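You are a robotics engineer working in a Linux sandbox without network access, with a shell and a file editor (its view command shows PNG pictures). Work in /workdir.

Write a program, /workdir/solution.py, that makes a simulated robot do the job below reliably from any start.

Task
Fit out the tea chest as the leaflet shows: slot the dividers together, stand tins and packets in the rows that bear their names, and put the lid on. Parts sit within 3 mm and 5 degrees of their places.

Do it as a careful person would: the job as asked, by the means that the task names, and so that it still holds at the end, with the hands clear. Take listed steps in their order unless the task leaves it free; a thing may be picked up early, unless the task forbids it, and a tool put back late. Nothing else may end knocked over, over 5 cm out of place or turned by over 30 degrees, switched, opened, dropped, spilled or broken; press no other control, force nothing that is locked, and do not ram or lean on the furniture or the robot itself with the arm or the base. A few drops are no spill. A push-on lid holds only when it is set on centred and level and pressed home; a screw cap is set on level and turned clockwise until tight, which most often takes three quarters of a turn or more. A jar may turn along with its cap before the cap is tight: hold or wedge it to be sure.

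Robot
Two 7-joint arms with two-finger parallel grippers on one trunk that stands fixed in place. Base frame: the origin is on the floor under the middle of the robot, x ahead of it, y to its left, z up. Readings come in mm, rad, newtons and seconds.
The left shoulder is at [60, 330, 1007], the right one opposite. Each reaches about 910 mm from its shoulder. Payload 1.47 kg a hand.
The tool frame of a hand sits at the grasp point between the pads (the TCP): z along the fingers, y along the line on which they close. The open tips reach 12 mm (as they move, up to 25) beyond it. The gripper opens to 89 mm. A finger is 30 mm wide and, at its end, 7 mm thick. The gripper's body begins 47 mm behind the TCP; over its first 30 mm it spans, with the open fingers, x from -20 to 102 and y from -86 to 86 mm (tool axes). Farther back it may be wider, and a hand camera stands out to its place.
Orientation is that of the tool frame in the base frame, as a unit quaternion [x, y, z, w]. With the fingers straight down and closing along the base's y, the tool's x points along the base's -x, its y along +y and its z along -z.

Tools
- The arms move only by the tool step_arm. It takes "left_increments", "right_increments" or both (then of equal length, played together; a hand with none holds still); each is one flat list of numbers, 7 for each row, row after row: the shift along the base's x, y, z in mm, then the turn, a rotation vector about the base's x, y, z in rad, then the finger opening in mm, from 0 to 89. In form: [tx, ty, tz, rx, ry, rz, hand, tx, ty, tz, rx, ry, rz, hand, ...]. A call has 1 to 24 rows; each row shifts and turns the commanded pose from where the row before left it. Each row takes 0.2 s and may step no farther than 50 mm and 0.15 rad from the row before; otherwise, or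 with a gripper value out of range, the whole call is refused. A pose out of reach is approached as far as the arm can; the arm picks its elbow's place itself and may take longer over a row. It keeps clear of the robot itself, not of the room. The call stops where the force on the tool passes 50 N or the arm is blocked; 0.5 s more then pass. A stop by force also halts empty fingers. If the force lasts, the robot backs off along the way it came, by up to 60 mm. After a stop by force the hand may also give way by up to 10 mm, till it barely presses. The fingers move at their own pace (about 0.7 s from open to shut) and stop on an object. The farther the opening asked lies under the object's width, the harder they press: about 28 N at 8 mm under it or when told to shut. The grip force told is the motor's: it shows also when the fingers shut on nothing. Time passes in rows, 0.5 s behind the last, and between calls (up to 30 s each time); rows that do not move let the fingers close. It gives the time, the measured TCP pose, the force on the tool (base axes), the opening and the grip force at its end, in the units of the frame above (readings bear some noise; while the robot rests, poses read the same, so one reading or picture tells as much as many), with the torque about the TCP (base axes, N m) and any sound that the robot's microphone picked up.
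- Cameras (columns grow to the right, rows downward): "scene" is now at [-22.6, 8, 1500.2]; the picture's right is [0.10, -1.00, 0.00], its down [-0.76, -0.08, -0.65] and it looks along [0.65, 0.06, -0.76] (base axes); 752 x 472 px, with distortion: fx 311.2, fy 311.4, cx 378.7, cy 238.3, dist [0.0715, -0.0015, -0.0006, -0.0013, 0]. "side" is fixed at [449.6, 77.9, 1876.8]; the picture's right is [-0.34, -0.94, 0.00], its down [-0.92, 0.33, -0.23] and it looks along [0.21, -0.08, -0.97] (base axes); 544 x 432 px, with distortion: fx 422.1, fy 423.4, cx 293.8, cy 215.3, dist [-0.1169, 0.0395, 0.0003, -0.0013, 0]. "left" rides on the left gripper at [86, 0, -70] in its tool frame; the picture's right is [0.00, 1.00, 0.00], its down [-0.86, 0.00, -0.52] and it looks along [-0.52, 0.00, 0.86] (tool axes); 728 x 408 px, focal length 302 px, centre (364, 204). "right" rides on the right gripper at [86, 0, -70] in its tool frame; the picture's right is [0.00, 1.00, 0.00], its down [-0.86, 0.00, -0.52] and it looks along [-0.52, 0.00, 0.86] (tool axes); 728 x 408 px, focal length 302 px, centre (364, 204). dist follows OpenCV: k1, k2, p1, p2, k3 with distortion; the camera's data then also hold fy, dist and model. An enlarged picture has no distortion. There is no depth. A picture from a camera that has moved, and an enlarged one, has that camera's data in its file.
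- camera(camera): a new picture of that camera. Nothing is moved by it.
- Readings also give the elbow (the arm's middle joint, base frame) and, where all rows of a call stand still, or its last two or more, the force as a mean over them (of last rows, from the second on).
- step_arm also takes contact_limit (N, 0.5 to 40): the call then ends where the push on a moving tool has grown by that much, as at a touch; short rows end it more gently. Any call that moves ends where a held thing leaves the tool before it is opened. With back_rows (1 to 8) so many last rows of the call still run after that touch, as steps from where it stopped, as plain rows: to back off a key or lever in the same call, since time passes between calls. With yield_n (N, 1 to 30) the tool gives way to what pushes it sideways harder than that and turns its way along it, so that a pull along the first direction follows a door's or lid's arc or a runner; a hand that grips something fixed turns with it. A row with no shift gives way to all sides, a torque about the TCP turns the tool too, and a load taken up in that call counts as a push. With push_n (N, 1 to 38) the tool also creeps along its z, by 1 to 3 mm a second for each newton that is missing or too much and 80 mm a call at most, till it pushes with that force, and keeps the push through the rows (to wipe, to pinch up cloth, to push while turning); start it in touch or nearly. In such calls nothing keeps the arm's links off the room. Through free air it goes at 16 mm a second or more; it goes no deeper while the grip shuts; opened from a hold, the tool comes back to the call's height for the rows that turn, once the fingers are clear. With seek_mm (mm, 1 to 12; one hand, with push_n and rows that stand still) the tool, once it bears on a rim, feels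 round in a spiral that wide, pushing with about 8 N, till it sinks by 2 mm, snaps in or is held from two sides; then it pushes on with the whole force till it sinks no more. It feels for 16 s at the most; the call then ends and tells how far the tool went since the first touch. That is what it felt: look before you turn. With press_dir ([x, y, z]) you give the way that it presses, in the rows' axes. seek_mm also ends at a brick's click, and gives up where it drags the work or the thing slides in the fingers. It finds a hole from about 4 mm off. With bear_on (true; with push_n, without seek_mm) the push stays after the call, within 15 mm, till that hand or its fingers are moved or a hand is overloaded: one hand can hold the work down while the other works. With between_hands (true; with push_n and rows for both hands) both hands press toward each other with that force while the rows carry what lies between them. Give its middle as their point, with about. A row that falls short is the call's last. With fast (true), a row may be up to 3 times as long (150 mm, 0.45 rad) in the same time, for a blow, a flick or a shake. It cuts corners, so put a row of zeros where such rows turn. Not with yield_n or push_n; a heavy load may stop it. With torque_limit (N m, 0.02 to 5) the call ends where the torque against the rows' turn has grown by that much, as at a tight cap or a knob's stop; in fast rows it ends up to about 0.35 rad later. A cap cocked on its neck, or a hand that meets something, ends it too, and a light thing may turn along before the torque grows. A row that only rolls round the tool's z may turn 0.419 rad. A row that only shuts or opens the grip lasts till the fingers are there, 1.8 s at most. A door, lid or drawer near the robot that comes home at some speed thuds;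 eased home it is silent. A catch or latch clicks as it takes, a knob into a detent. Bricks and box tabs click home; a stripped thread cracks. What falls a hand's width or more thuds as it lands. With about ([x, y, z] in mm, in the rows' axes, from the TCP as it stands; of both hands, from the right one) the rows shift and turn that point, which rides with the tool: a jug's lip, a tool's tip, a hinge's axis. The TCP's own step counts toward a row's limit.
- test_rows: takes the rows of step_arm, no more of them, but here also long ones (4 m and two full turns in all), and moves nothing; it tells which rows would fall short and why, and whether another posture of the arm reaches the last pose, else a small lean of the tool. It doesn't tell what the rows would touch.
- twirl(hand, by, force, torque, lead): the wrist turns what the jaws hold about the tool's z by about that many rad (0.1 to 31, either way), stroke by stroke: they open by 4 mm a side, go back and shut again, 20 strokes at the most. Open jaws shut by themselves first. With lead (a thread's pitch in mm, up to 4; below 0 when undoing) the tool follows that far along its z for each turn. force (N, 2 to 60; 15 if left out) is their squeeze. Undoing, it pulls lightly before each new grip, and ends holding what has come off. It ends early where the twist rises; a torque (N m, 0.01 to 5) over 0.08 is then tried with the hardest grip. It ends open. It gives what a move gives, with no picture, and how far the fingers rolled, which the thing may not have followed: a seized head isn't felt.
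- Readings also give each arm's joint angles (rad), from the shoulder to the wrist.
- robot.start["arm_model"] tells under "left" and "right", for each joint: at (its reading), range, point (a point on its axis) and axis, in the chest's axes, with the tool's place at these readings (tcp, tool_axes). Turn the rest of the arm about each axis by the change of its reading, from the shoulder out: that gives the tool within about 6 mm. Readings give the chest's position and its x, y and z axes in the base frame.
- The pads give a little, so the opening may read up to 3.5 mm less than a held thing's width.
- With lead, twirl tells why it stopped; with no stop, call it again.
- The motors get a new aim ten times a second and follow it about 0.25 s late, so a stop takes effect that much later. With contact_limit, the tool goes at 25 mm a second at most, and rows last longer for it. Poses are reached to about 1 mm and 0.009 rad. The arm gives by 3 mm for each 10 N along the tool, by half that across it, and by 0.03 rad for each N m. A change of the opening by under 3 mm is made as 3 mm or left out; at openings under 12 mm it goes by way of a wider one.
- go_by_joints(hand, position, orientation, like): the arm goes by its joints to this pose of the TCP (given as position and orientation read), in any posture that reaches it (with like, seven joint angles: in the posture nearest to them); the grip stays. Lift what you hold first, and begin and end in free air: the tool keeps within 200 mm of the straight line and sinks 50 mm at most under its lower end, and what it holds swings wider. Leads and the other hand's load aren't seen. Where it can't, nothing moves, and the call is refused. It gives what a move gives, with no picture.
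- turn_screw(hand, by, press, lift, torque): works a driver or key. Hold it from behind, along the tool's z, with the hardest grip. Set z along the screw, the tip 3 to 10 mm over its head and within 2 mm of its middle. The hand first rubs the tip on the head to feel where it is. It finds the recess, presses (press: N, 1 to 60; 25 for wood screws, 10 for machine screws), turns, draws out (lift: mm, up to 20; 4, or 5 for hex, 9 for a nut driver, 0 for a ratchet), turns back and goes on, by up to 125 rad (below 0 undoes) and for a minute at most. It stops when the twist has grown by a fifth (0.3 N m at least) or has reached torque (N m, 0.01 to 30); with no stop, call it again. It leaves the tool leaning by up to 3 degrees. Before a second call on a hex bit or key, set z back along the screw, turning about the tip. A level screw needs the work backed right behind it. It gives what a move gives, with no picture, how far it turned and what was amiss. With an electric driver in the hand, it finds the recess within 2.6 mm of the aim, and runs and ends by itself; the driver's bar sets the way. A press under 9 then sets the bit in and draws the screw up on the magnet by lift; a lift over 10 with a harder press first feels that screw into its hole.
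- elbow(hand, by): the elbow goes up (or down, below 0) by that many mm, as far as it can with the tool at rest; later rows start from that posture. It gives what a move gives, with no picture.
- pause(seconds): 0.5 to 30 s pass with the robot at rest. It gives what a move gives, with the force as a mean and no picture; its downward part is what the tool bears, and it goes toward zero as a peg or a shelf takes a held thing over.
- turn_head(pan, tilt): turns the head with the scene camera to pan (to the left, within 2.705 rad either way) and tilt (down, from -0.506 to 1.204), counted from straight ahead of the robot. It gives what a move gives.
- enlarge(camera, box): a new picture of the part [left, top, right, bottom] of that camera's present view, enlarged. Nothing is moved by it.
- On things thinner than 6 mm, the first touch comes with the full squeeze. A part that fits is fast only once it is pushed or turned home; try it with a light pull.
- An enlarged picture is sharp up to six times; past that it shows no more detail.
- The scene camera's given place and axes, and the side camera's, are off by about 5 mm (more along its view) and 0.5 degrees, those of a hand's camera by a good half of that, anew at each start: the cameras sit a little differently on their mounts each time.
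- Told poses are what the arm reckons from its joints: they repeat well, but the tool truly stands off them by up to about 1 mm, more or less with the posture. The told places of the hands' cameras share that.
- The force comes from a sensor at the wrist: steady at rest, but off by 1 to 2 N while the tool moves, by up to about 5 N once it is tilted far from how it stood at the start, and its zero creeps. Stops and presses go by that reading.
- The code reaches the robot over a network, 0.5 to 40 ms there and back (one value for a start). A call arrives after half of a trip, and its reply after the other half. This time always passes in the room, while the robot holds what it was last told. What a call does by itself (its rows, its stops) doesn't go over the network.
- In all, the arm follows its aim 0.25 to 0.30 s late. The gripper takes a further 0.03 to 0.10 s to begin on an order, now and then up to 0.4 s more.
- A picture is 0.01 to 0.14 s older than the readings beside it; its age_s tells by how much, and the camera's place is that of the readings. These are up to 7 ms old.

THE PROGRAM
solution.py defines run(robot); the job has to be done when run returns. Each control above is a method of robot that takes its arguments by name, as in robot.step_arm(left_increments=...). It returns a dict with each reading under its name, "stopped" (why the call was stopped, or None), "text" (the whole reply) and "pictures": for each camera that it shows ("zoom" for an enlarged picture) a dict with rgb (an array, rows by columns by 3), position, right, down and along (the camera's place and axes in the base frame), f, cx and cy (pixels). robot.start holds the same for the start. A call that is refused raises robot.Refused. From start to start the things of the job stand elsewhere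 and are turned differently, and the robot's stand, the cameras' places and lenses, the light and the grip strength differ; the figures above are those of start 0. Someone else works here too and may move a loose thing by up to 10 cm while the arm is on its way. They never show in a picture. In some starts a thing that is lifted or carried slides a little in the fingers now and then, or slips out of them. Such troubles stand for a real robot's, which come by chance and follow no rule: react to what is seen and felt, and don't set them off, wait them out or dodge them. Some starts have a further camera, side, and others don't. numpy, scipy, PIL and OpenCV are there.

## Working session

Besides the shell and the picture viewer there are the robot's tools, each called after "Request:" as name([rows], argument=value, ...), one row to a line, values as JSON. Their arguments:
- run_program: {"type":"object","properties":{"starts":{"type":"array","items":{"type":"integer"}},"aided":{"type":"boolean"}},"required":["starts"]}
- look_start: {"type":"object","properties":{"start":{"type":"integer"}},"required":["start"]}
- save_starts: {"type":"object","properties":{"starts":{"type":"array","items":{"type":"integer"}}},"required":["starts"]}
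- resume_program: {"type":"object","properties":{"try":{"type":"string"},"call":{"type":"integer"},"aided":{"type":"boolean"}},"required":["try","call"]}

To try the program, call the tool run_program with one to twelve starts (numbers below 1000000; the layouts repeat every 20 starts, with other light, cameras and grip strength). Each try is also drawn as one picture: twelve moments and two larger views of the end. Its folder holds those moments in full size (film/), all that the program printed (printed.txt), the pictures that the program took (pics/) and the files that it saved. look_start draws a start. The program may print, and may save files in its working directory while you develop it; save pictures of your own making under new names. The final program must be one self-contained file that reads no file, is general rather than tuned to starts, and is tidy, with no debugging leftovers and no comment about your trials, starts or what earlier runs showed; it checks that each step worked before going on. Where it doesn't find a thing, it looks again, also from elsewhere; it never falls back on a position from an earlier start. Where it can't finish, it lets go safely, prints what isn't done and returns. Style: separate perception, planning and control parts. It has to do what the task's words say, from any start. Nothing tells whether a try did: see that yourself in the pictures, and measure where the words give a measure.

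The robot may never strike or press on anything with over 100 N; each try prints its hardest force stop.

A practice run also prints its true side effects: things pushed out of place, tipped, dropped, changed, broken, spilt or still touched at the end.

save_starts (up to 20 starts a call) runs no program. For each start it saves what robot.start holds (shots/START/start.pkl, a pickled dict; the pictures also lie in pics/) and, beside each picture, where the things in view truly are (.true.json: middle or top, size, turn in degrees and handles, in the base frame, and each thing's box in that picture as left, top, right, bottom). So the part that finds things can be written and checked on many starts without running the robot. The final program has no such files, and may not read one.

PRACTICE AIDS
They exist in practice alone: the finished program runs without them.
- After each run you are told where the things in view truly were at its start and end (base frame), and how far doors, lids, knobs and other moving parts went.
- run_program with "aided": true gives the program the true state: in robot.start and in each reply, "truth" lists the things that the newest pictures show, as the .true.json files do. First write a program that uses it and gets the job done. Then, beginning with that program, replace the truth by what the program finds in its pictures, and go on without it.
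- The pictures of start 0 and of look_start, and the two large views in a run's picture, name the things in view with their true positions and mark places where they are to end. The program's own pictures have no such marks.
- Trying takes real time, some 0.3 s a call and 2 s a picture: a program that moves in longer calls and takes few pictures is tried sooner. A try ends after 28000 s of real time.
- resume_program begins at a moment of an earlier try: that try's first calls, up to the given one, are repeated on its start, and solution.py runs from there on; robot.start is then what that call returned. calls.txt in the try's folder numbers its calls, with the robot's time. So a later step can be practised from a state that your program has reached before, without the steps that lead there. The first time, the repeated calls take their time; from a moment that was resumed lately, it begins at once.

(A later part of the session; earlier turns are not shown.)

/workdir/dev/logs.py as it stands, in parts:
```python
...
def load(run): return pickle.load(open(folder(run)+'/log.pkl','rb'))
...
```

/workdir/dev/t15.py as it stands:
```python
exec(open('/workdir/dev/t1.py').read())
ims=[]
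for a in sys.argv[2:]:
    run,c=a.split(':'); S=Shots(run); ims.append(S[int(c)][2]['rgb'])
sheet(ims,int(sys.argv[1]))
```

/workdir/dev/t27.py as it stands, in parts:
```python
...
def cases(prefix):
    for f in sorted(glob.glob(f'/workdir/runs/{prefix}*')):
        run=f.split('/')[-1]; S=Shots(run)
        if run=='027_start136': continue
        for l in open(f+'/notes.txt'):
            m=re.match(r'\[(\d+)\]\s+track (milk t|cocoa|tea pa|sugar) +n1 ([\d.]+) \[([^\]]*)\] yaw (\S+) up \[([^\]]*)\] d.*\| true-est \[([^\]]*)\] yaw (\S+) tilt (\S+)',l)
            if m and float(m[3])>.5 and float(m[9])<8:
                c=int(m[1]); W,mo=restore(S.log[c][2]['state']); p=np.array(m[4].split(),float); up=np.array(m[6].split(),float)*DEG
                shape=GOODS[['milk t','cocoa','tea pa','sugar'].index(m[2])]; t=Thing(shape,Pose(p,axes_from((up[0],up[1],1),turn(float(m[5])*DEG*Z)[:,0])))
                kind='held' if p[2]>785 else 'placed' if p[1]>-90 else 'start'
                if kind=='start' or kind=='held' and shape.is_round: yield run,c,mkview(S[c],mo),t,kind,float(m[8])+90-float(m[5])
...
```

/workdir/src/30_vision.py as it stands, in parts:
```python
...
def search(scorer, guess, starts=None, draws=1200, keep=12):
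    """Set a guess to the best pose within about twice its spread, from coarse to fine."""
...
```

Request:
run_program(starts=[135,136,138,139,141,142], aided=true)

```text
start 135: the program ran to its end; ended at 1290 s after 763 calls; force stops 0; side effects: none; picture: runs/028_start135/film.png
truly, at the start (base frame, mm): milk tin middle [769.0, -160.0, 752.0], turned -90.0 degrees; milk tin middle [684.0, -312.0, 752.0], turned -90.0 degrees; milk tin middle [599.0, -160.0, 752.0], turned -90.0 degrees; cocoa tin middle [769.0, -236.0, 754.0], turned -90.0 degrees; cocoa tin middle [684.0, -388.0, 754.0], turned -90.0 degrees; cocoa tin middle [599.0, -236.0, 754.0], turned -90.0 degrees; tea packet middle [769.0, -312.0, 753.0], turned -90.0 degrees; tea packet middle [684.0, -160.0, 753.0], turned -90.0 degrees; tea packet middle [599.0, -312.0, 753.0], turned -90.0 degrees; sugar packet middle [769.0, -388.0, 753.0], turned -90.0 degrees; sugar packet middle [684.0, -236.0, 753.0], turned -90.0 degrees; sugar packet middle [599.0, -388.0, 753.0], turned -90.0 degrees; long divider middle [819.0, 40.0, 742.0], turned -90.0 degrees; long divider middle [859.0, 40.0, 742.0], turned -90.0 degrees; short divider middle [558.0, 345.0, 742.0], turned -90.0 degrees; short divider middle [594.0, 345.0, 742.0], turned -90.0 degrees
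truly, at the end (base frame, mm): milk tin middle [800.0, -342.0, 751.0], turned -82.0 degrees; milk tin middle [728.0, -302.0, 752.0], turned -77.0 degrees; milk tin middle [692.0, 231.0, 760.0], turned -86.0 degrees; cocoa tin middle [616.0, -154.0, 751.0], turned -165.0 degrees; cocoa tin middle [677.0, 29.0, 760.0], turned -92.0 degrees; cocoa tin middle [560.0, -267.0, 751.0], turned -97.0 degrees; tea packet middle [794.0, -287.0, 750.0], turned 76.0 degrees; tea packet middle [696.0, -206.0, 753.0], turned -89.0 degrees; tea packet middle [599.0, -316.0, 753.0], turned -85.0 degrees; sugar packet middle [769.0, -390.0, 753.0], turned -92.0 degrees; sugar packet middle [682.0, -251.0, 753.0], turned -88.0 degrees; sugar packet middle [599.0, -388.0, 753.0], turned -90.0 degrees; long divider middle [656.0, 155.0, 754.0], turned -143.0 degrees; long divider middle [759.0, -113.0, 742.0], turned -95.0 degrees; short divider middle [723.0, -145.0, 757.0], turned 165.0 degrees; short divider middle [720.0, -180.0, 742.0], turned -179.0 degrees
Looking again: dropped on purpose.
Looking again: dropped on purpose.
Looking again: the chest is not where it was.
Looking again: the milk tin slipped out of the fingers.
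Looking again: the fingers missed the milk tin.
Looking again: the right arm fell short.
Looking again: the right arm fell short.
Looking again: the milk tin is not where it was.
Looking again: dropped on purpose.
Looking again: the chest is not where it was.
Looking again: dropped on purpose.
Looking again: dropped on purpose.
Looking again: the chest is not where it was.
Looking again: dropped on purpose.
Looking again: the right arm fell short.
Looking again: the right arm fell short.
Looking again: the cocoa tin is not where it was.
Looking again: something is in the way of the milk tin.
Not in place: milk tin, milk tin, milk tin, cocoa tin, cocoa tin, cocoa tin, tea packet, tea packet, tea packet, sugar packet, sugar packet, sugar packet, lid.
calls 764 pics 225 cpu 643 sim 1289.9

start 136: the program ran to its end; ended at 1494 s after 1002 calls; force stops 0; side effects: tea cocoa on the floor; picture: runs/028_start136/film.png
truly, at the start (base frame, mm): milk tin middle [769.0, -160.0, 752.0], turned -90.0 degrees; milk tin middle [684.0, -312.0, 752.0], turned -90.0 degrees; milk tin middle [599.0, -160.0, 752.0], turned -90.0 degrees; cocoa tin middle [769.0, -236.0, 754.0], turned -90.0 degrees; cocoa tin middle [684.0, -388.0, 754.0], turned -90.0 degrees; cocoa tin middle [599.0, -236.0, 754.0], turned -90.0 degrees; tea packet middle [769.0, -312.0, 753.0], turned -90.0 degrees; tea packet middle [684.0, -160.0, 753.0], turned -90.0 degrees; tea packet middle [599.0, -312.0, 753.0], turned -90.0 degrees; sugar packet middle [769.0, -388.0, 753.0], turned -90.0 degrees; sugar packet middle [684.0, -236.0, 753.0], turned -90.0 degrees; sugar packet middle [599.0, -388.0, 753.0], turned -90.0 degrees; long divider middle [819.0, 40.0, 742.0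], turned -90.0 degrees; long divider middle [859.0, 40.0, 742.0], turned -90.0 degrees; short divider middle [558.0, 345.0, 742.0], turned -90.0 degrees; short divider middle [594.0, 345.0, 742.0], turned -90.0 degrees
truly, at the end (base frame, mm): milk tin middle [604.0, 139.0, 760.0], turned -90.0 degrees; milk tin middle [670.0, 139.0, 760.0], turned -90.0 degrees; milk tin middle [735.0, 138.0, 760.0], turned -90.0 degrees; cocoa tin middle [669.0, 73.0, 762.0], turned -91.0 degrees; cocoa tin middle [736.0, 73.0, 762.0], turned -90.0 degrees; cocoa tin middle [-236.0, -481.0, 23.0], turned -151.0 degrees; tea packet middle [735.0, 7.0, 761.0], turned -90.0 degrees; tea packet middle [603.0, 5.0, 761.0], turned -90.0 degrees; tea packet middle [670.0, 7.0, 761.0], turned -91.0 degrees; sugar packet middle [601.0, -59.0, 761.0], turned -90.0 degrees; sugar packet middle [735.0, -60.0, 761.0], turned -90.0 degrees; sugar packet middle [669.0, -59.0, 761.0], turned -90.0 degrees; long divider middle [636.0, 39.0, 750.0], turned -90.0 degrees; long divider middle [702.0, 39.0, 750.0], turned -90.0 degrees; short divider middle [669.0, 39.0, 750.0], turned -180.0 degrees; short divider middle [669.0, -27.0, 750.0], turned -180.0 degrees
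Looking again: dropped on purpose.
Looking again: dropped on purpose.
Looking again: dropped on purpose.
Looking again: dropped on purpose.
Looking again: dropped on purpose.
Looking again: the cocoa tin slipped out of the fingers.
Looking again: dropped on purpose.
Looking again: dropped on purpose.
Looking again: the sugar packet slipped out of the fingers.
Looking again: no cocoa tin is at hand.
Looking again: no cocoa tin is at hand.
Looking again: no cocoa tin is at hand.
Looking again: no cocoa tin is at hand.
Looking again: no cocoa tin is at hand.
Looking again: no cocoa tin is at hand.
Looking again: no cocoa tin is at hand.
Looking again: no cocoa tin is at hand.
Looking again: no cocoa tin is at hand.
Looking again: no cocoa tin is at hand.
Not in place: cocoa tin, lid.
calls 1003 pics 345 cpu 410 sim 1493.1

start 138: the program ran to its end; ended at 1166 s after 757 calls; force stops 0; side effects: none; picture: runs/028_start138/film.png
truly, at the start (base frame, mm): milk tin middle [769.0, -160.0, 752.0], turned -90.0 degrees; milk tin middle [684.0, -312.0, 752.0], turned -90.0 degrees; milk tin middle [599.0, -160.0, 752.0], turned -90.0 degrees; cocoa tin middle [769.0, -236.0, 754.0], turned -90.0 degrees; cocoa tin middle [684.0, -388.0, 754.0], turned -90.0 degrees; cocoa tin middle [599.0, -236.0, 754.0], turned -90.0 degrees; tea packet middle [769.0, -312.0, 753.0], turned -90.0 degrees; tea packet middle [684.0, -160.0, 753.0], turned -90.0 degrees; tea packet middle [599.0, -312.0, 753.0], turned -90.0 degrees; sugar packet middle [769.0, -388.0, 753.0], turned -90.0 degrees; sugar packet middle [684.0, -236.0, 753.0], turned -90.0 degrees; sugar packet middle [599.0, -388.0, 753.0], turned -90.0 degrees; long divider middle [819.0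, 40.0, 742.0], turned -90.0 degrees; long divider middle [859.0, 40.0, 742.0], turned -90.0 degrees; short divider middle [558.0, 345.0, 742.0], turned -90.0 degrees; short divider middle [594.0, 345.0, 742.0], turned -90.0 degrees
truly, at the end (base frame, mm): milk tin middle [736.0, 139.0, 760.0], turned -90.0 degrees; milk tin middle [669.0, 139.0, 760.0], turned -90.0 degrees; milk tin middle [604.0, 139.0, 760.0], turned -90.0 degrees; cocoa tin middle [604.0, 73.0, 762.0], turned -91.0 degrees; cocoa tin middle [736.0, 73.0, 762.0], turned -90.0 degrees; cocoa tin middle [669.0, 73.0, 762.0], turned -91.0 degrees; tea packet middle [735.0, 7.0, 761.0], turned -90.0 degrees; tea packet middle [604.0, 7.0, 761.0], turned -90.0 degrees; tea packet middle [670.0, 7.0, 761.0], turned -90.0 degrees; sugar packet middle [603.0, -59.0, 761.0], turned -90.0 degrees; sugar packet middle [735.0, -59.0, 761.0], turned -90.0 degrees; sugar packet middle [669.0, -59.0, 761.0], turned -90.0 degrees; long divider middle [636.0, 40.0, 750.0], turned -90.0 degrees; long divider middle [703.0, 40.0, 750.0], turned -90.0 degrees; short divider middle [670.0, 40.0, 750.0], turned 180.0 degrees; short divider middle [669.0, -26.0, 750.0], turned 180.0 degrees
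Looking again: dropped on purpose.
Looking again: dropped on purpose.
Looking again: dropped on purpose.
Looking again: dropped on purpose.
Looking again: dropped on purpose.
Looking again: dropped on purpose.
Looking again: dropped on purpose.
The tea chest is fitted out.
calls 758 pics 184 cpu 275 sim 1166.5

start 139: the program ran to its end; ended at 899 s after 635 calls; force stops 0; side effects: none; picture: runs/028_start139/film.png
truly, at the start (base frame, mm): milk tin middle [769.0, -160.0, 752.0], turned -90.0 degrees; milk tin middle [684.0, -312.0, 752.0], turned -90.0 degrees; milk tin middle [599.0, -160.0, 752.0], turned -90.0 degrees; cocoa tin middle [769.0, -236.0, 754.0], turned -90.0 degrees; cocoa tin middle [684.0, -388.0, 754.0], turned -90.0 degrees; cocoa tin middle [599.0, -236.0, 754.0], turned -90.0 degrees; tea packet middle [769.0, -312.0, 753.0], turned -90.0 degrees; tea packet middle [684.0, -160.0, 753.0], turned -90.0 degrees; tea packet middle [599.0, -312.0, 753.0], turned -90.0 degrees; sugar packet middle [769.0, -388.0, 753.0], turned -90.0 degrees; sugar packet middle [684.0, -236.0, 753.0], turned -90.0 degrees; sugar packet middle [599.0, -388.0, 753.0], turned -90.0 degrees; long divider middle [819.0, 40.0, 742.0], turned -90.0 degrees; long divider middle [859.0, 40.0, 742.0], turned -90.0 degrees; short divider middle [558.0, 345.0, 742.0], turned -90.0 degrees; short divider middle [594.0, 345.0, 742.0], turned -90.0 degrees
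truly, at the end (base frame, mm): milk tin middle [736.0, 139.0, 760.0], turned -89.0 degrees; milk tin middle [670.0, 139.0, 760.0], turned -90.0 degrees; milk tin middle [604.0, 139.0, 760.0], turned -89.0 degrees; cocoa tin middle [736.0, 73.0, 762.0], turned -90.0 degrees; cocoa tin middle [604.0, 73.0, 762.0], turned -90.0 degrees; cocoa tin middle [669.0, 73.0, 762.0], turned -90.0 degrees; tea packet middle [603.0, 7.0, 761.0], turned -90.0 degrees; tea packet middle [735.0, 7.0, 761.0], turned -90.0 degrees; tea packet middle [670.0, 7.0, 761.0], turned -90.0 degrees; sugar packet middle [603.0, -59.0, 761.0], turned -90.0 degrees; sugar packet middle [736.0, -59.0, 761.0], turned -90.0 degrees; sugar packet middle [669.0, -60.0, 761.0], turned -90.0 degrees; long divider middle [636.0, 40.0, 750.0], turned -90.0 degrees; long divider middle [703.0, 39.0, 750.0], turned -90.0 degrees; short divider middle [670.0, 40.0, 750.0], turned 180.0 degrees; short divider middle [670.0, -26.0, 750.0], turned 178.0 degrees
Looking again: dropped on purpose.
Looking again: dropped on purpose.
Looking again: dropped on purpose.
Looking again: the sugar packet slipped out of the fingers.
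The tea chest is fitted out.
calls 636 pics 143 cpu 195 sim 899.2

start 141: the program ran to its end; ended at 1547 s after 862 calls; force stops 0; side effects: none; picture: runs/028_start141/film.png
truly, at the start (base frame, mm): milk tin middle [769.0, -160.0, 752.0], turned -90.0 degrees; milk tin middle [684.0, -312.0, 752.0], turned -90.0 degrees; milk tin middle [599.0, -160.0, 752.0], turned -90.0 degrees; cocoa tin middle [769.0, -236.0, 754.0], turned -90.0 degrees; cocoa tin middle [684.0, -388.0, 754.0], turned -90.0 degrees; cocoa tin middle [599.0, -236.0, 754.0], turned -90.0 degrees; tea packet middle [769.0, -312.0, 753.0], turned -90.0 degrees; tea packet middle [684.0, -160.0, 753.0], turned -90.0 degrees; tea packet middle [599.0, -312.0, 753.0], turned -90.0 degrees; sugar packet middle [769.0, -388.0, 753.0], turned -90.0 degrees; sugar packet middle [684.0, -236.0, 753.0], turned -90.0 degrees; sugar packet middle [599.0, -388.0, 753.0], turned -90.0 degrees; long divider middle [819.0, 40.0, 742.0], turned -90.0 degrees; long divider middle [859.0, 40.0, 742.0], turned -90.0 degrees; short divider middle [558.0, 345.0, 742.0], turned -90.0 degrees; short divider middle [594.0, 345.0, 742.0], turned -90.0 degrees
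truly, at the end (base frame, mm): milk tin middle [737.0, 139.0, 760.0], turned -89.0 degrees; milk tin middle [670.0, 139.0, 760.0], turned -89.0 degrees; milk tin middle [603.0, 138.0, 760.0], turned -93.0 degrees; cocoa tin middle [736.0, 72.0, 762.0], turned -90.0 degrees; cocoa tin middle [604.0, 73.0, 762.0], turned -90.0 degrees; cocoa tin middle [670.0, 73.0, 762.0], turned -90.0 degrees; tea packet middle [604.0, 7.0, 761.0], turned -90.0 degrees; tea packet middle [736.0, 6.0, 761.0], turned -90.0 degrees; tea packet middle [670.0, 7.0, 761.0], turned -90.0 degrees; sugar packet middle [604.0, -60.0, 761.0], turned -90.0 degrees; sugar packet middle [735.0, -59.0, 761.0], turned -90.0 degrees; sugar packet middle [669.0, -59.0, 761.0], turned -90.0 degrees; long divider middle [637.0, 40.0, 750.0], turned -90.0 degrees; long divider middle [703.0, 40.0, 750.0], turned -90.0 degrees; short divider middle [670.0, 40.0, 750.0], turned 180.0 degrees; short divider middle [670.0, -26.0, 750.0], turned 180.0 degrees
Looking again: dropped on purpose.
Looking again: dropped on purpose.
Looking again: dropped on purpose.
Looking again: dropped on purpose.
Looking again: dropped on purpose.
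Looking again: dropped on purpose.
Looking again: dropped on purpose.
Looking again: no tea packet is at hand.
Looking again: no tea packet is at hand.
Looking again: no tea packet is at hand.
Looking again: no tea packet is at hand.
Looking again: no tea packet is at hand.
Looking again: no tea packet is at hand.
Looking again: the chest is not where it was.
The tea chest is fitted out.
calls 863 pics 250 cpu 579 sim 1546.6

start 142: the program ran to its end; ended at 1232 s after 805 calls; force stops 0; side effects: none; picture: runs/028_start142/film.png
truly, at the start (base frame, mm): milk tin middle [769.0, -160.0, 752.0], turned -90.0 degrees; milk tin middle [684.0, -312.0, 752.0], turned -90.0 degrees; milk tin middle [599.0, -160.0, 752.0], turned -90.0 degrees; cocoa tin middle [769.0, -236.0, 754.0], turned -90.0 degrees; cocoa tin middle [684.0, -388.0, 754.0], turned -90.0 degrees; cocoa tin middle [599.0, -236.0, 754.0], turned -90.0 degrees; tea packet middle [769.0, -312.0, 753.0], turned -90.0 degrees; tea packet middle [684.0, -160.0, 753.0], turned -90.0 degrees; tea packet middle [599.0, -312.0, 753.0], turned -90.0 degrees; sugar packet middle [769.0, -388.0, 753.0], turned -90.0 degrees; sugar packet middle [684.0, -236.0, 753.0], turned -90.0 degrees; sugar packet middle [599.0, -388.0, 753.0], turned -90.0 degrees; long divider middle [819.0, 40.0, 742.0], turned -90.0 degrees; long divider middle [859.0, 40.0, 742.0], turned -90.0 degrees; short divider middle [558.0, 345.0, 742.0], turned -90.0 degrees; short divider middle [594.0, 345.0, 742.0], turned -90.0 degrees
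truly, at the end (base frame, mm): milk tin middle [604.0, 139.0, 760.0], turned -90.0 degrees; milk tin middle [670.0, 140.0, 760.0], turned -91.0 degrees; milk tin middle [735.0, 139.0, 760.0], turned -90.0 degrees; cocoa tin middle [604.0, 73.0, 762.0], turned -90.0 degrees; cocoa tin middle [671.0, 73.0, 762.0], turned -90.0 degrees; cocoa tin middle [737.0, 72.0, 762.0], turned -90.0 degrees; tea packet middle [604.0, 7.0, 761.0], turned -90.0 degrees; tea packet middle [735.0, 6.0, 761.0], turned -90.0 degrees; tea packet middle [670.0, 7.0, 761.0], turned -90.0 degrees; sugar packet middle [603.0, -60.0, 761.0], turned -90.0 degrees; sugar packet middle [736.0, -60.0, 761.0], turned -90.0 degrees; sugar packet middle [670.0, -59.0, 761.0], turned -90.0 degrees; long divider middle [637.0, 40.0, 750.0], turned -90.0 degrees; long divider middle [703.0, 40.0, 750.0], turned -90.0 degrees; short divider middle [670.0, 40.0, 750.0], turned -180.0 degrees; short divider middle [670.0, -26.0, 750.0], turned 179.0 degrees
Looking again: dropped on purpose.
Looking again: dropped on purpose.
Looking again: dropped on purpose.
Looking again: dropped on purpose.
Looking again: dropped on purpose.
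Looking again: dropped on purpose.
Looking again: the cocoa tin slipped out of the fingers.
Looking again: dropped on purpose.
Looking again: the right arm fell short.
The tea chest is fitted out.
calls 806 pics 204 cpu 284 sim 1231.9
```

```bash
cd /workdir; grep "TROUBLE\|DROPPED\|FOUND\|PLAN" runs/028_start135/notes.txt | sed 's/true-est//; s/  */ /g' | cut -c1-190 | sed -n 6,34p
```

```text
[256] PLAN milk tin [ 599.6 -160.1 752. ] yaw -0.0 up [0. 0.] left cost 21 w 47.0 op 64 toolz [ 10.5 -0. -99.5] -> place [735.2 139. 759.7] yaw 0.3 up [ 0. -0.] cpu 52
[264] DROPPED milk tin row 5 of 17 [636.7 -75.3 828.4]
[264] TROUBLE dropped on purpose
[281] FOUND milk tin [ 631.8 -170. 751.6] yaw 1.8 up [ 1.8 -87.2] Z -0.04 | [-0.8 1. 0.4] yaw -179.0 tilt 90
[281] PLAN milk tin [ 769.9 -159.9 752. ] yaw 0.0 up [0. 0.] right cost 27 w 47.0 op 64 toolz [ 48.3 12.9 -86.6] -> place [735.4 139.1 760. ] yaw 0.2 up [0. 0.] cpu 72
[287] DROPPED milk tin row 6 of 16 [748.8 -47.3 830.7]
[287] TROUBLE dropped on purpose
[304] FOUND milk tin [729.7 -59. 760.2] yaw -88.7 up [-88.1 -1.3] Z -0.02 | [ 1.3 -1. -0.2] yaw -89.0 tilt 90
[304] PLAN milk tin [729.7 -59. 760.2] yaw -88.7 up [-88.1 -1.3] Z -0.02 right cost 196 w 48.0 op 65 toolz [ 1.2 45.2 -89.2] -> rescue [ 769.9 -159.9 751.5] yaw -90.0 up [-90. 0.] Z -0.00 cp
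[319] PLAN milk tin [ 685. -312.1 752. ] yaw -0.0 up [0. 0.] right cost 27 w 47.0 op 64 toolz [ 48.3 12.9 -86.6] -> place [735.4 138.9 759.2] yaw 0.2 up [-0. 0.] cpu 93
[328] TROUBLE the chest is not where it was
[329] TROUBLE the milk tin slipped out of the fingers
[352] FOUND lid [766.5 370.3 728. ] yaw -0.9 up [0. 0.] 
[352] FOUND milk tin [ 773.9 -189. 752.3] yaw -85.7 up [-85.6 -4.3] Z 0.01 | [ 1.1 -1. -0.3] yaw -85.0 tilt 90
[352] FOUND milk tin [ 727.1 -289.2 751.2] yaw 101.4 up [78.4 11.4] Z -0.04 | [-2.1 -0.8 0.8] yaw -78.0 tilt 90
[352] FOUND milk tin [ 637.5 -178.4 750.3] yaw 11.5 up [ 11.4 -78.3] Z -0.04 | [-1.5 0.4 0.7] yaw -171.0 tilt 90
[352] FOUND tea packet [ 781.4 -311.6 753. ] yaw -1.9 up [0. 0.] | [-0.4 -0.4 0. ] yaw -92.0 tilt 0
[352] FOUND tea packet [ 684.6 -166.6 753. ] yaw -1.7 up [ 0.8 -0.4] Z -1.00 | [-0.6 -0.4 -0. ] yaw -92.0 tilt 0
[352] PLAN milk tin [ 637.5 -178.4 750.3] yaw 11.5 up [ 11.4 -78.3] Z -0.04 right cost 162 w 48.0 op 59 toolz [ -3.8 3.2 -99.9] -> rescue [ 599.6 -160.1 751.5] yaw -60.0 up [-60. -30.] Z 0.0
[357] TROUBLE the fingers missed the milk tin
[374] FOUND milk tin [ 638.3 -181.9 750.4] yaw 14.2 up [ 14.1 -75.6] Z -0.05 | [-1.3 0.9 0.6] yaw -168.0 tilt 90
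[374] PLAN milk tin [ 638.3 -181.9 750.4] yaw 14.2 up [ 14.1 -75.6] Z -0.05 right cost 164 w 48.0 op 54 toolz [ 13.7 8.5 -98.7] -> rescue [ 599.6 -160.1 751.5] yaw -60.0 up [-60. -30.] Z 0.0
[402] PLAN milk tin [ 592.5 -159.4 749.1] yaw -60.4 up [-60.4 -29.6] Z -0.00 right cost 52 w 47.0 op 64 toolz [ 75.5 31.2 -57.7] -> rescue [ 599.6 -160.1 752. ] yaw -10.0 up [0. 0.] cpu 252
[409] TROUBLE the right arm fell short
[431] FOUND milk tin [ 594.7 -160.2 751.7] yaw -61.8 up [-61.7 -28.2] Z -0.04 | [0.3 0.2 0.3] yaw 117.0 tilt 90
[431] PLAN milk tin [ 594.7 -160.2 751.7] yaw -61.8 up [-61.7 -28.2] Z -0.04 left cost 52 w 47.0 op 53 toolz [ 61.1 16.9 -77.3] -> rescue [ 599.6 -160.1 752. ] yaw 80.0 up [0. 0.] cpu 269
[433] PLAN milk tin [ 594.2 -161.6 752. ] yaw -62.2 up [-62.5 -27.5] Z -0.01 right cost 65 w 47.0 op 64 toolz [ 79.2 24. -56.2] -> rescue [ 599.6 -160.1 752. ] yaw -50.0 up [0. 0.] cpu 270
[441] TROUBLE the right arm fell short
[465] FOUND milk tin [ 596.3 -163.8 751.9] yaw -62.0 up [-61.9 -28. ] Z -0.04 | [ 0.7 -0.2 0.1] yaw 117.0 tilt 90
```

```bash
cd /workdir; ./nt 028_start135 304 335 | grep -v "n9"; python3 dev/t15.py 3 028_start135:306 028_start135:317 028_start135:322 028_start135:328 028_start135:332 028_start135:297
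```

```text
[304] FOUND milk tin [729.7 -59. 760.2] yaw -88.7 up [-88.1 -1.3] Z -0.02 | [1.3 -1. -0.2] yaw -89.0 tilt 90
[304] SURVEYED missing [] cpu 91
[304] PLAN milk tin [729.7 -59. 760.2] yaw -88.7 up [-88.1 -1.3] Z -0.02 right cost 196 w 48.0 op 65 toolz [1.2 45.2 -89.2] -> rescue [769.9 -159.9 751.5] yaw -90.0 up [-90. 0.] Z -0.00 cpu 91
[305] r t410 n15 [298.6 345.8 -182.6] -> [729.2 -74.8 819.3] F [0.2 0. -0.2] op 64.3 
[306] track chest n1 0.74 [669.7 39.6 727.2] yaw 0.2 up [-0. 0.] d [0.1 -0.4 -0.8] [0. -0. 0.] 
[306] track milk t n1 0.78 [729.6 -59.8 757.4] yaw -88.8 up [-88.8 -1.2] Z -0.00 d [0.4 -1.9 0.3] [-1.4 -0.1 0. ] | [1.4 -0.2 2.6] yaw -89.0 tilt 90
[306] approach True
[307] r t412 n1 [0.7 0.2 -6. ] -> [730.3 -74.2 812.6] F [-0.1 0.2 -0.2] op 64.3 
[308] r t414 n6 [-0.4 -0.4 -25.8] -> [729.5 -75. 786.5] F [0. 0. -0.2] op 64.3 
[309] r t414 n1 [0.4 0.4 0.3] -> [729.4 -74.7 786.5] F [-0.1 0. -0.2] op 64.3 
[310] r t420 n1 [0. 0. 0.] -> [730.3 -74.3 789.2] F [-0.3 0. 2.9] op 53.6 
[311] r t424 n11 [40. -100.2 8. ] -> [769.8 -174.8 794.5] F [-0.2 -0.1 0. ] op 49.6 [769.3 -160.4 762.6] yaw -89.6 up [-89.6 -0.4] Z 0.00 | [2.7 1.4 -1.6] yaw -98.0 tilt 100
[312] r t426 n8 [0. 0. -19.] -> [769.8 -174. 788.3] F [0.3 -0.2 0. ] op 49.3 TOUCH [769.3 -159.6 756.4] yaw -89.6 up [-89.6 -0.4] Z 0.00 | [2.7 1.6 -1.4] yaw -98.0 tilt 99
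[313] r t426 n1 [0. 0. -2.] -> [770. -174. 788.2] F [0.1 0. 0.8] op 49.3 [769.5 -159.6 756.3] yaw -89.6 up [-89.6 -0.4] Z 0.00 | [2.5 1.6 -1.3] yaw -98.0 tilt 99
[314] r t427 n1 [0. 0. -2.] -> [770.1 -174.1 788.1] F [-0.5 -0.4 3.9] op 49.3 [769.6 -159.6 756.3] yaw -89.6 up [-89.6 -0.4] Z 0.00 | [2.4 1.6 -1.3] yaw -98.0 tilt 99
[315] r t428 n1 [0. 0. 0.] -> [769.9 -174.2 788.2] F [0.4 -0.1 0. ] op 56.0 
[316] r t430 n3 [0.3 -0.1 33.7] -> [769.5 -174.2 818.3] F [0. 0. -0.1] op 56.0 
[316] put_down None
[317] track milk t n1 0.77 [768.9 -155.4 748.3] yaw -93.8 up [-86.2 3.8] Z 0.00 d [-4.4 -3.2 1.1] [-0.1 -3.8 -0. ] | [2.1 0.4 2.7] yaw -94.0 tilt 90
[318] r t432 n5 [-43.8 -9.6 89.7] -> [725.9 -183.8 908.5] F [0.3 0. -0.3] op 56.0 
[319] FILLED milk tin misfit 98.8
[319] PLAN milk tin [685. -312.1 752. ] yaw -0.0 up [0. 0.] right cost 27 w 47.0 op 64 toolz [48.3 12.9 -86.6] -> place [735.4 138.9 759.2] yaw 0.2 up [-0. 0.] cpu 93
[320] r t438 n10 [248.5 106. -190.6] -> [679.3 -312.8 809.5] F [1. 0.1 -0.1] op 64.0 
[321] track milk t n1 0.86 [683.9 -311.6 752.2] yaw -0.0 up [-0. 0.] d [-1.1 0.5 0.2] [-0. -0. 0.] | [0.1 -0.4 -0.2] yaw -90.0 tilt 0
[321] approach True
[322] r t439 n1 [-2.3 -0.7 -0.6] -> [676.7 -314.3 808.5] F [0.3 -0.1 0. ] op 64.0 
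[323] r t441 n5 [0.3 0.8 -22.4] -> [676.7 -313.4 787.2] F [0.4 -0.1 -0.2] op 64.0 
[324] r t442 n1 [0.3 -0.1 -1.1] -> [677.6 -313.3 785.5] F [0.4 0. -0.2] op 64.0 
[325] r t443 n1 [0. 0. 0.] -> [677.5 -313.4 785.6] F [0.1 -0.2 0.4] op 46.4 
[327] r t450 n25 [51.5 450.4 45. ] -> [730.4 138.9 842.1] F [1.7 0.2 8.6] op 46.4 [737.3 140.8 808.8] yaw 0.5 up [-0.8 -0.1] | [-1.3 -0.8 -0.8] yaw -89.0 tilt 3
[328] track chest n1 0.14 [669.7 39.7 727.2] yaw 0.2 up [-0. 0.] d [0. 0. -0.8] [0. 0. 0.] 
[328] track chest n1 0.46 [669.7 39.7 727.2] yaw 0.2 up [-0. 0.] d [0. 0. -0.8] [0. 0. 0.] 
[328] TROUBLE the chest is not where it was
[329] TROUBLE the milk tin slipped out of the fingers
[330] r t458 n5 [-45. -1.1 115.7] -> [629.6 -315.8 908.6] F [0.2 0. -0.4] op 33.3 
[331] SURVEY
[334] track chest n3 0.06 [669.7 39.7 727.2] yaw 0.2 up [-0. 0.] d [0. 0. -0.8] [0. 0. 0.] 
[334] track chest n3 0.40 [669.7 39.7 727.2] yaw 0.2 up [-0. 0.] d [0. 0. -0.8] [0. 0. 0.] Traceback (most recent call last):
  File "/workdir/dev/t15.py", line 4, in <module>
    run,c=a.split(':'); S=Shots(run); ims.append(S[int(c)][2]['rgb'])
                                                 ~^^^^^^^^
  File "/workdir/dev/logs.py", line 16, in __getitem__
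    c,p,st,f=s.at[i]; return i,c,dict(p,rgb=cv2.imread(f)[:,:,::-1].copy()),st
             ~~~~^^^
KeyError: 322
```

View /workdir/v/a.png

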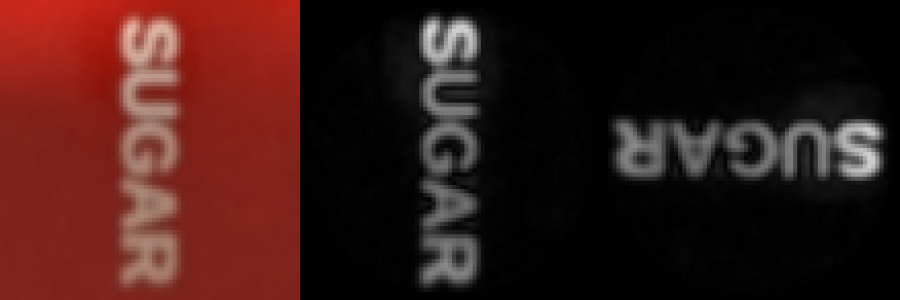

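```bash
cd /workdir; python3 dev/t15.py 2 028_start135:306 028_start135:317 028_start135:328 028_start135:332; python3 - <<'E'
import sys; sys.path.insert(0,'/workdir/dev')
from logs import *
L=load('028_start135')
for i in (326,327): 
    r=L[i][2]; print(i,r['right_position'],r['right_wrist_force'],r['stopped'],r['right_joint angles']); print(np.round(np.cumsum(np.reshape(L[i][1]['right_increments'],(-1,7))[:,:3],0)).astype(int).tolist())
print(L[325][2]['right_position'])
E
```

```text
326 [728.8, 136.8, 845.3] [0.1, -0.6, -0.6] None [0.838, 1.168, -0.431, 0.831, 0.239, 0.709, 0.342]
[[0, 0, 20], [0, 0, 40], [0, 0, 60], [0, 0, 60], [3, 24, 60], [5, 47, 60], [8, 71, 60], [11, 95, 60], [14, 119, 60], [16, 142, 60], [19, 166, 60], [22, 190, 60], [24, 213, 60], [27, 237, 60], [30, 261, 60], [33, 284, 60], [35, 308, 60], [38, 332, 60], [41, 356, 60], [43, 379, 60], [46, 403, 60], [49, 427, 60], [51, 450, 60], [51, 450, 60]]
327 [730.4, 138.9, 842.1] [1.6, 0.0, 8.2] None [0.84, 1.178, -0.433, 0.831, 0.237, 0.684, 0.347]
[[0, 0, -15]]
[677.5, -313.4, 785.6]
```

View /workdir/v/a.png

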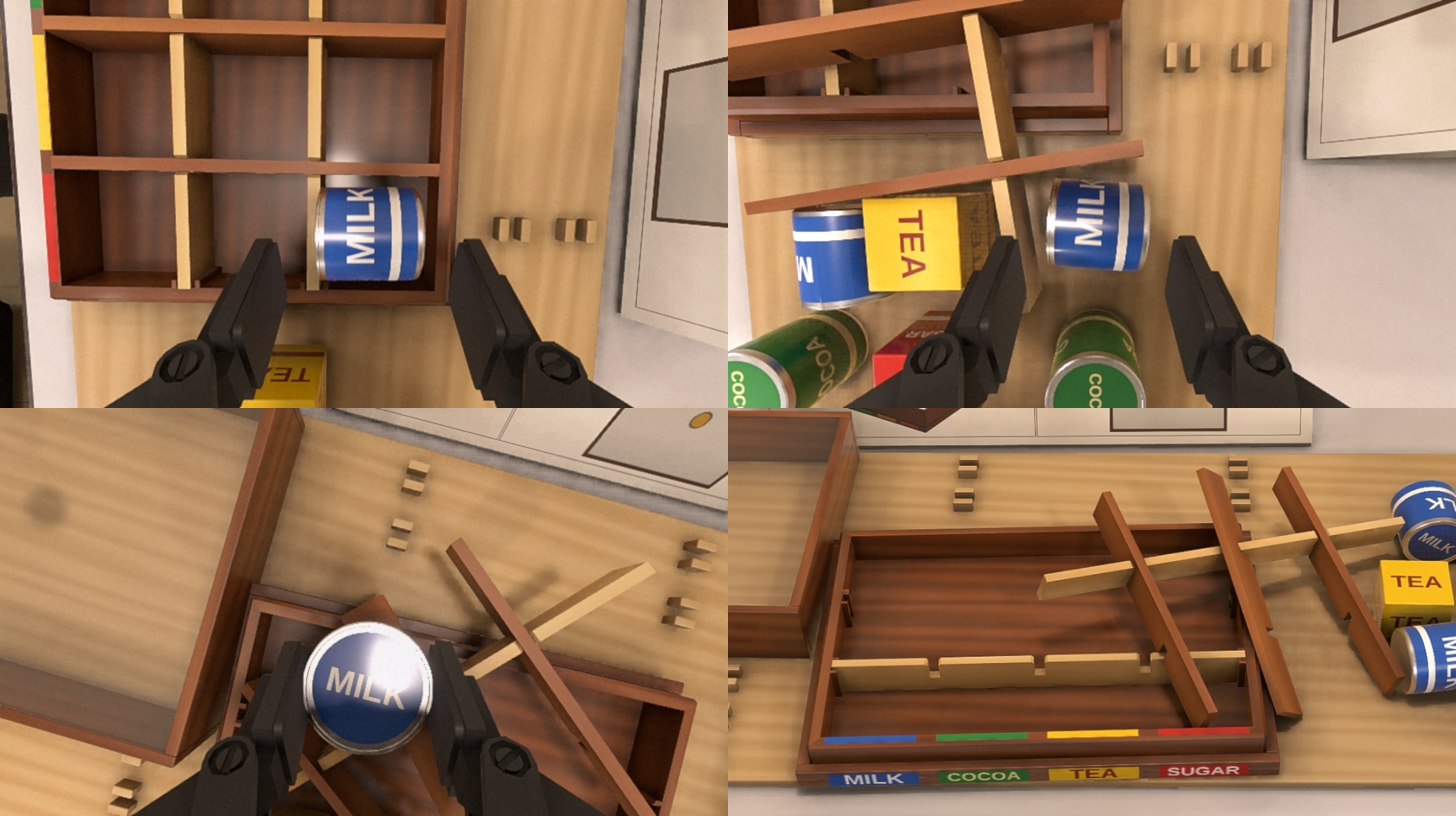

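```bash
cd /workdir; cat > /tmp/a.py <<'E'
import glob,re,collections,sys
sys.path.insert(0,'/workdir/dev')
from logs import *
D=collections.defaultdict(list)
for f in sorted(glob.glob('/workdir/runs/0[12]*/notes.txt')):
    run=f.split('/')[-2]
    if run in('027_start136',): continue
    L=open(f).read().split('\n')
    for i,l in enumerate(L):
        m=re.match(r'\[(\d+)\] PLAN (\w+).* w (\S+) op (\d+) .*-> (\w+)',l)
        if m:
            for k in L[i+1:i+40]:
                if 'PLAN' in k or 'TROUBLE' in k: break
                g=re.search(r'n1 \[0\. 0\. 0\.\] -> \[([^\]]*)\] F \[([^\]]*)\] op (\S+)',k)
                if g: D[m[2],m[3],m[5]].append((round(float(g[3])-float(m[3]),1),run+':'+m[1])); break
for k,v in sorted(D.items()):
    x=sorted(v); print(k,len(x),'min',x[0][0],'med',x[len(x)//2][0],'top',[(a,b) if a>1 else a for a,b in x[-4:]])
for run,calls in (('028_start135',(403,407,408,409,434,440,441)),('027_start139',(430,435,436))):
    L=load(run)
    for i in calls: r=L[i][2]; print(run,i,L[i][0],r['right_position'],r['right_joint angles'],r['right_elbow'],[l for l in r['text'].split('\n') if 'out of reach' in l])
E
python3 /tmp/a.py | cut -c1-260; python3 - <<'E'
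import pickle,glob
s=pickle.load(open(sorted(glob.glob('/workdir/shots/*/start.pkl'))[0],'rb'))
m=s['arm_model']['right']; print(m)
E
```

```text
('cocoa', '47.0', 'place') 130 min -0.7 med -0.2 top [-0.1, -0.1, -0.1, 0.3]
('cocoa', '47.0', 'rescue') 19 min -1.0 med -0.3 top [-0.2, -0.2, -0.2, 0.1]
('cocoa', '52.0', 'rescue') 6 min 0.0 med 0.0 top [0.0, 0.0, 0.0, 0.1]
('lid', '27.0', 'place') 36 min 0.5 med 0.6 top [0.7, 0.7, 0.7, 0.7]
('lid', '27.0', 'rescue') 5 min 0.5 med 0.6 top [0.5, 0.6, 0.7, 0.7]
('long', '28.0', 'rescue') 11 min -0.8 med 0.0 top [0.0, 0.0, 0.0, 0.0]
('long', '6.0', 'place') 80 min 0.0 med 1.7 top [(3.2, '014_start111:73'), (3.2, '014_start113:73'), (3.2, '026_start126:75'), (3.2, '026_start130:75')]
('milk', '47.0', 'place') 142 min -1.2 med -0.3 top [(41.9, '027_start138:260'), (41.9, '027_start139:260'), (41.9, '028_start138:264'), (41.9, '028_start139:266')]
('milk', '47.0', 'rescue') 101 min -1.2 med -0.6 top [-0.1, -0.1, -0.1, 0.2]
('milk', '48.0', 'rescue') 46 min -0.1 med 0.0 top [0.3, 0.3, 0.3, (5.6, '028_start135:304')]
('short', '28.0', 'rescue') 4 min -0.1 med 0.3 top [-0.1, 0.1, 0.3, 0.5]
('short', '6.0', 'place') 110 min -0.1 med 0.0 top [0.1, 0.1, 0.1, 0.1]
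('sugar', '44.0', 'place') 105 min -0.1 med 0.0 top [0.1, 0.1, 0.1, 0.4]
('tea', '44.0', 'place') 115 min -1.0 med -0.5 top [-0.3, -0.3, -0.2, -0.2]
('tea', '44.0', 'rescue') 6 min -0.8 med -0.5 top [-0.5, -0.5, -0.4, (5.6, '025_start125:485')]
028_start135 403 step_arm [567.2, -169.9, 809.7] [2.487, -0.927, -2.091, 2.534, 0.328, -0.967, -1.164] [286.1, -445.9, 1162.0] []
028_start135 407 step_arm [567.8, -170.8, 770.5] [2.539, -1.051, -2.182, 2.484, 0.246, -1.021, -1.189] [305.9, -446.9, 1126.0] []
028_start135 408 step_arm [567.8, -170.8, 770.6] [2.539, -1.051, -2.182, 2.484, 0.248, -1.021, -1.189] [306.0, -447.0, 1127.1] []
028_start135 409 step_arm [586.9, -150.4, 802.4] [3.06, -1.227, -1.953, 1.421, 1.583, -1.422, -3.063] [345.9, -304.0, 1087.1] ['right hand out of reach, approached as far as the arm can: row 12 (row 12: joint 1, 7 at its end (1 is at the shoulder); short by 4.
028_start135 434 step_arm [430.5, -420.0, 1000.0] [-0.038, -0.464, -0.197, 2.429, -0.056, 0.995, -0.192] [-25.0, -337.1, 1292.1] []
028_start135 440 step_arm [574.1, -166.5, 765.2] [2.772, -0.972, -2.368, 2.435, 0.25, -1.108, -1.026] [319.1, -391.1, 1141.0] []
028_start135 441 step_arm [589.1, -152.5, 792.4] [3.061, -1.318, -1.89, 1.396, 1.471, -1.504, -3.06] [351.1, -303.1, 1064.1] ['right hand out of reach, approached as far as the arm can: row 12 (row 12: joint 1, 7 at its end (1 is at the shoulder); short by 3.0
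027_start139 430 step_arm [574.6, -170.9, 810.4] [2.442, -0.986, -2.032, 2.505, 0.372, -0.953, -1.281] [287.1, -460.2, 1148.9] []
027_start139 435 step_arm [573.7, -172.0, 770.8] [2.475, -1.131, -2.129, 2.466, 0.23, -1.025, -1.285] [305.1, -466.0, 1106.1] []
027_start139 436 step_arm [594.0, -154.6, 802.0] [3.058, -1.492, -1.604, 1.119, 1.436, -1.649, -3.0] [356.0, -301.8, 1028.0] ['right hand out of reach, approached as far as the arm can: row 12 (row 12: joint 1, 6 at its end (1 is at the shoulder); short by 6.0
{'at': [1.32575, -0.67195, -0.75712, 2.15531, -0.44436, 1.51564, -2.42566], 'range': [[-3.05433, 3.05433], [-2.02458, 2.05949], [-3.05433, 3.05433], [-0.05236, 3.15905], [-3.05433, 3.05433], [-1.65806, 3.10669], [-3.05433, 3.05433]], 'point': [[60.0, -330.0, 0.0], [60.0, -330.0, 0.0], [15.8, -507.0, 229.3], [58.0, -486.7, 253.0], [340.9, -285.1, 304.3], [340.9, -285.1, 304.3], [398.4, -235.4, 207.4]], 'axis': [[0.0, 0.0, 1.0], [-0.9701, 0.2426, 0.0], [-0.151, -0.604, 0.7826], [-0.5747, 0.6977, 0.4276], [0.7541, 0.6545, -0.0545], [-0.6556, 0.7551, -0.0019], [0.0017, -0.001, -1.0]], 'slides': [False, False, False, False, False, False, False], 'tcp': [398.7, -235.6, 57.6], 'tool_axes': [[-1.0, 0.001, -0.0017], [0.001, 1.0, -0.001], [0.0017, -0.001, -1.0]]}
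```

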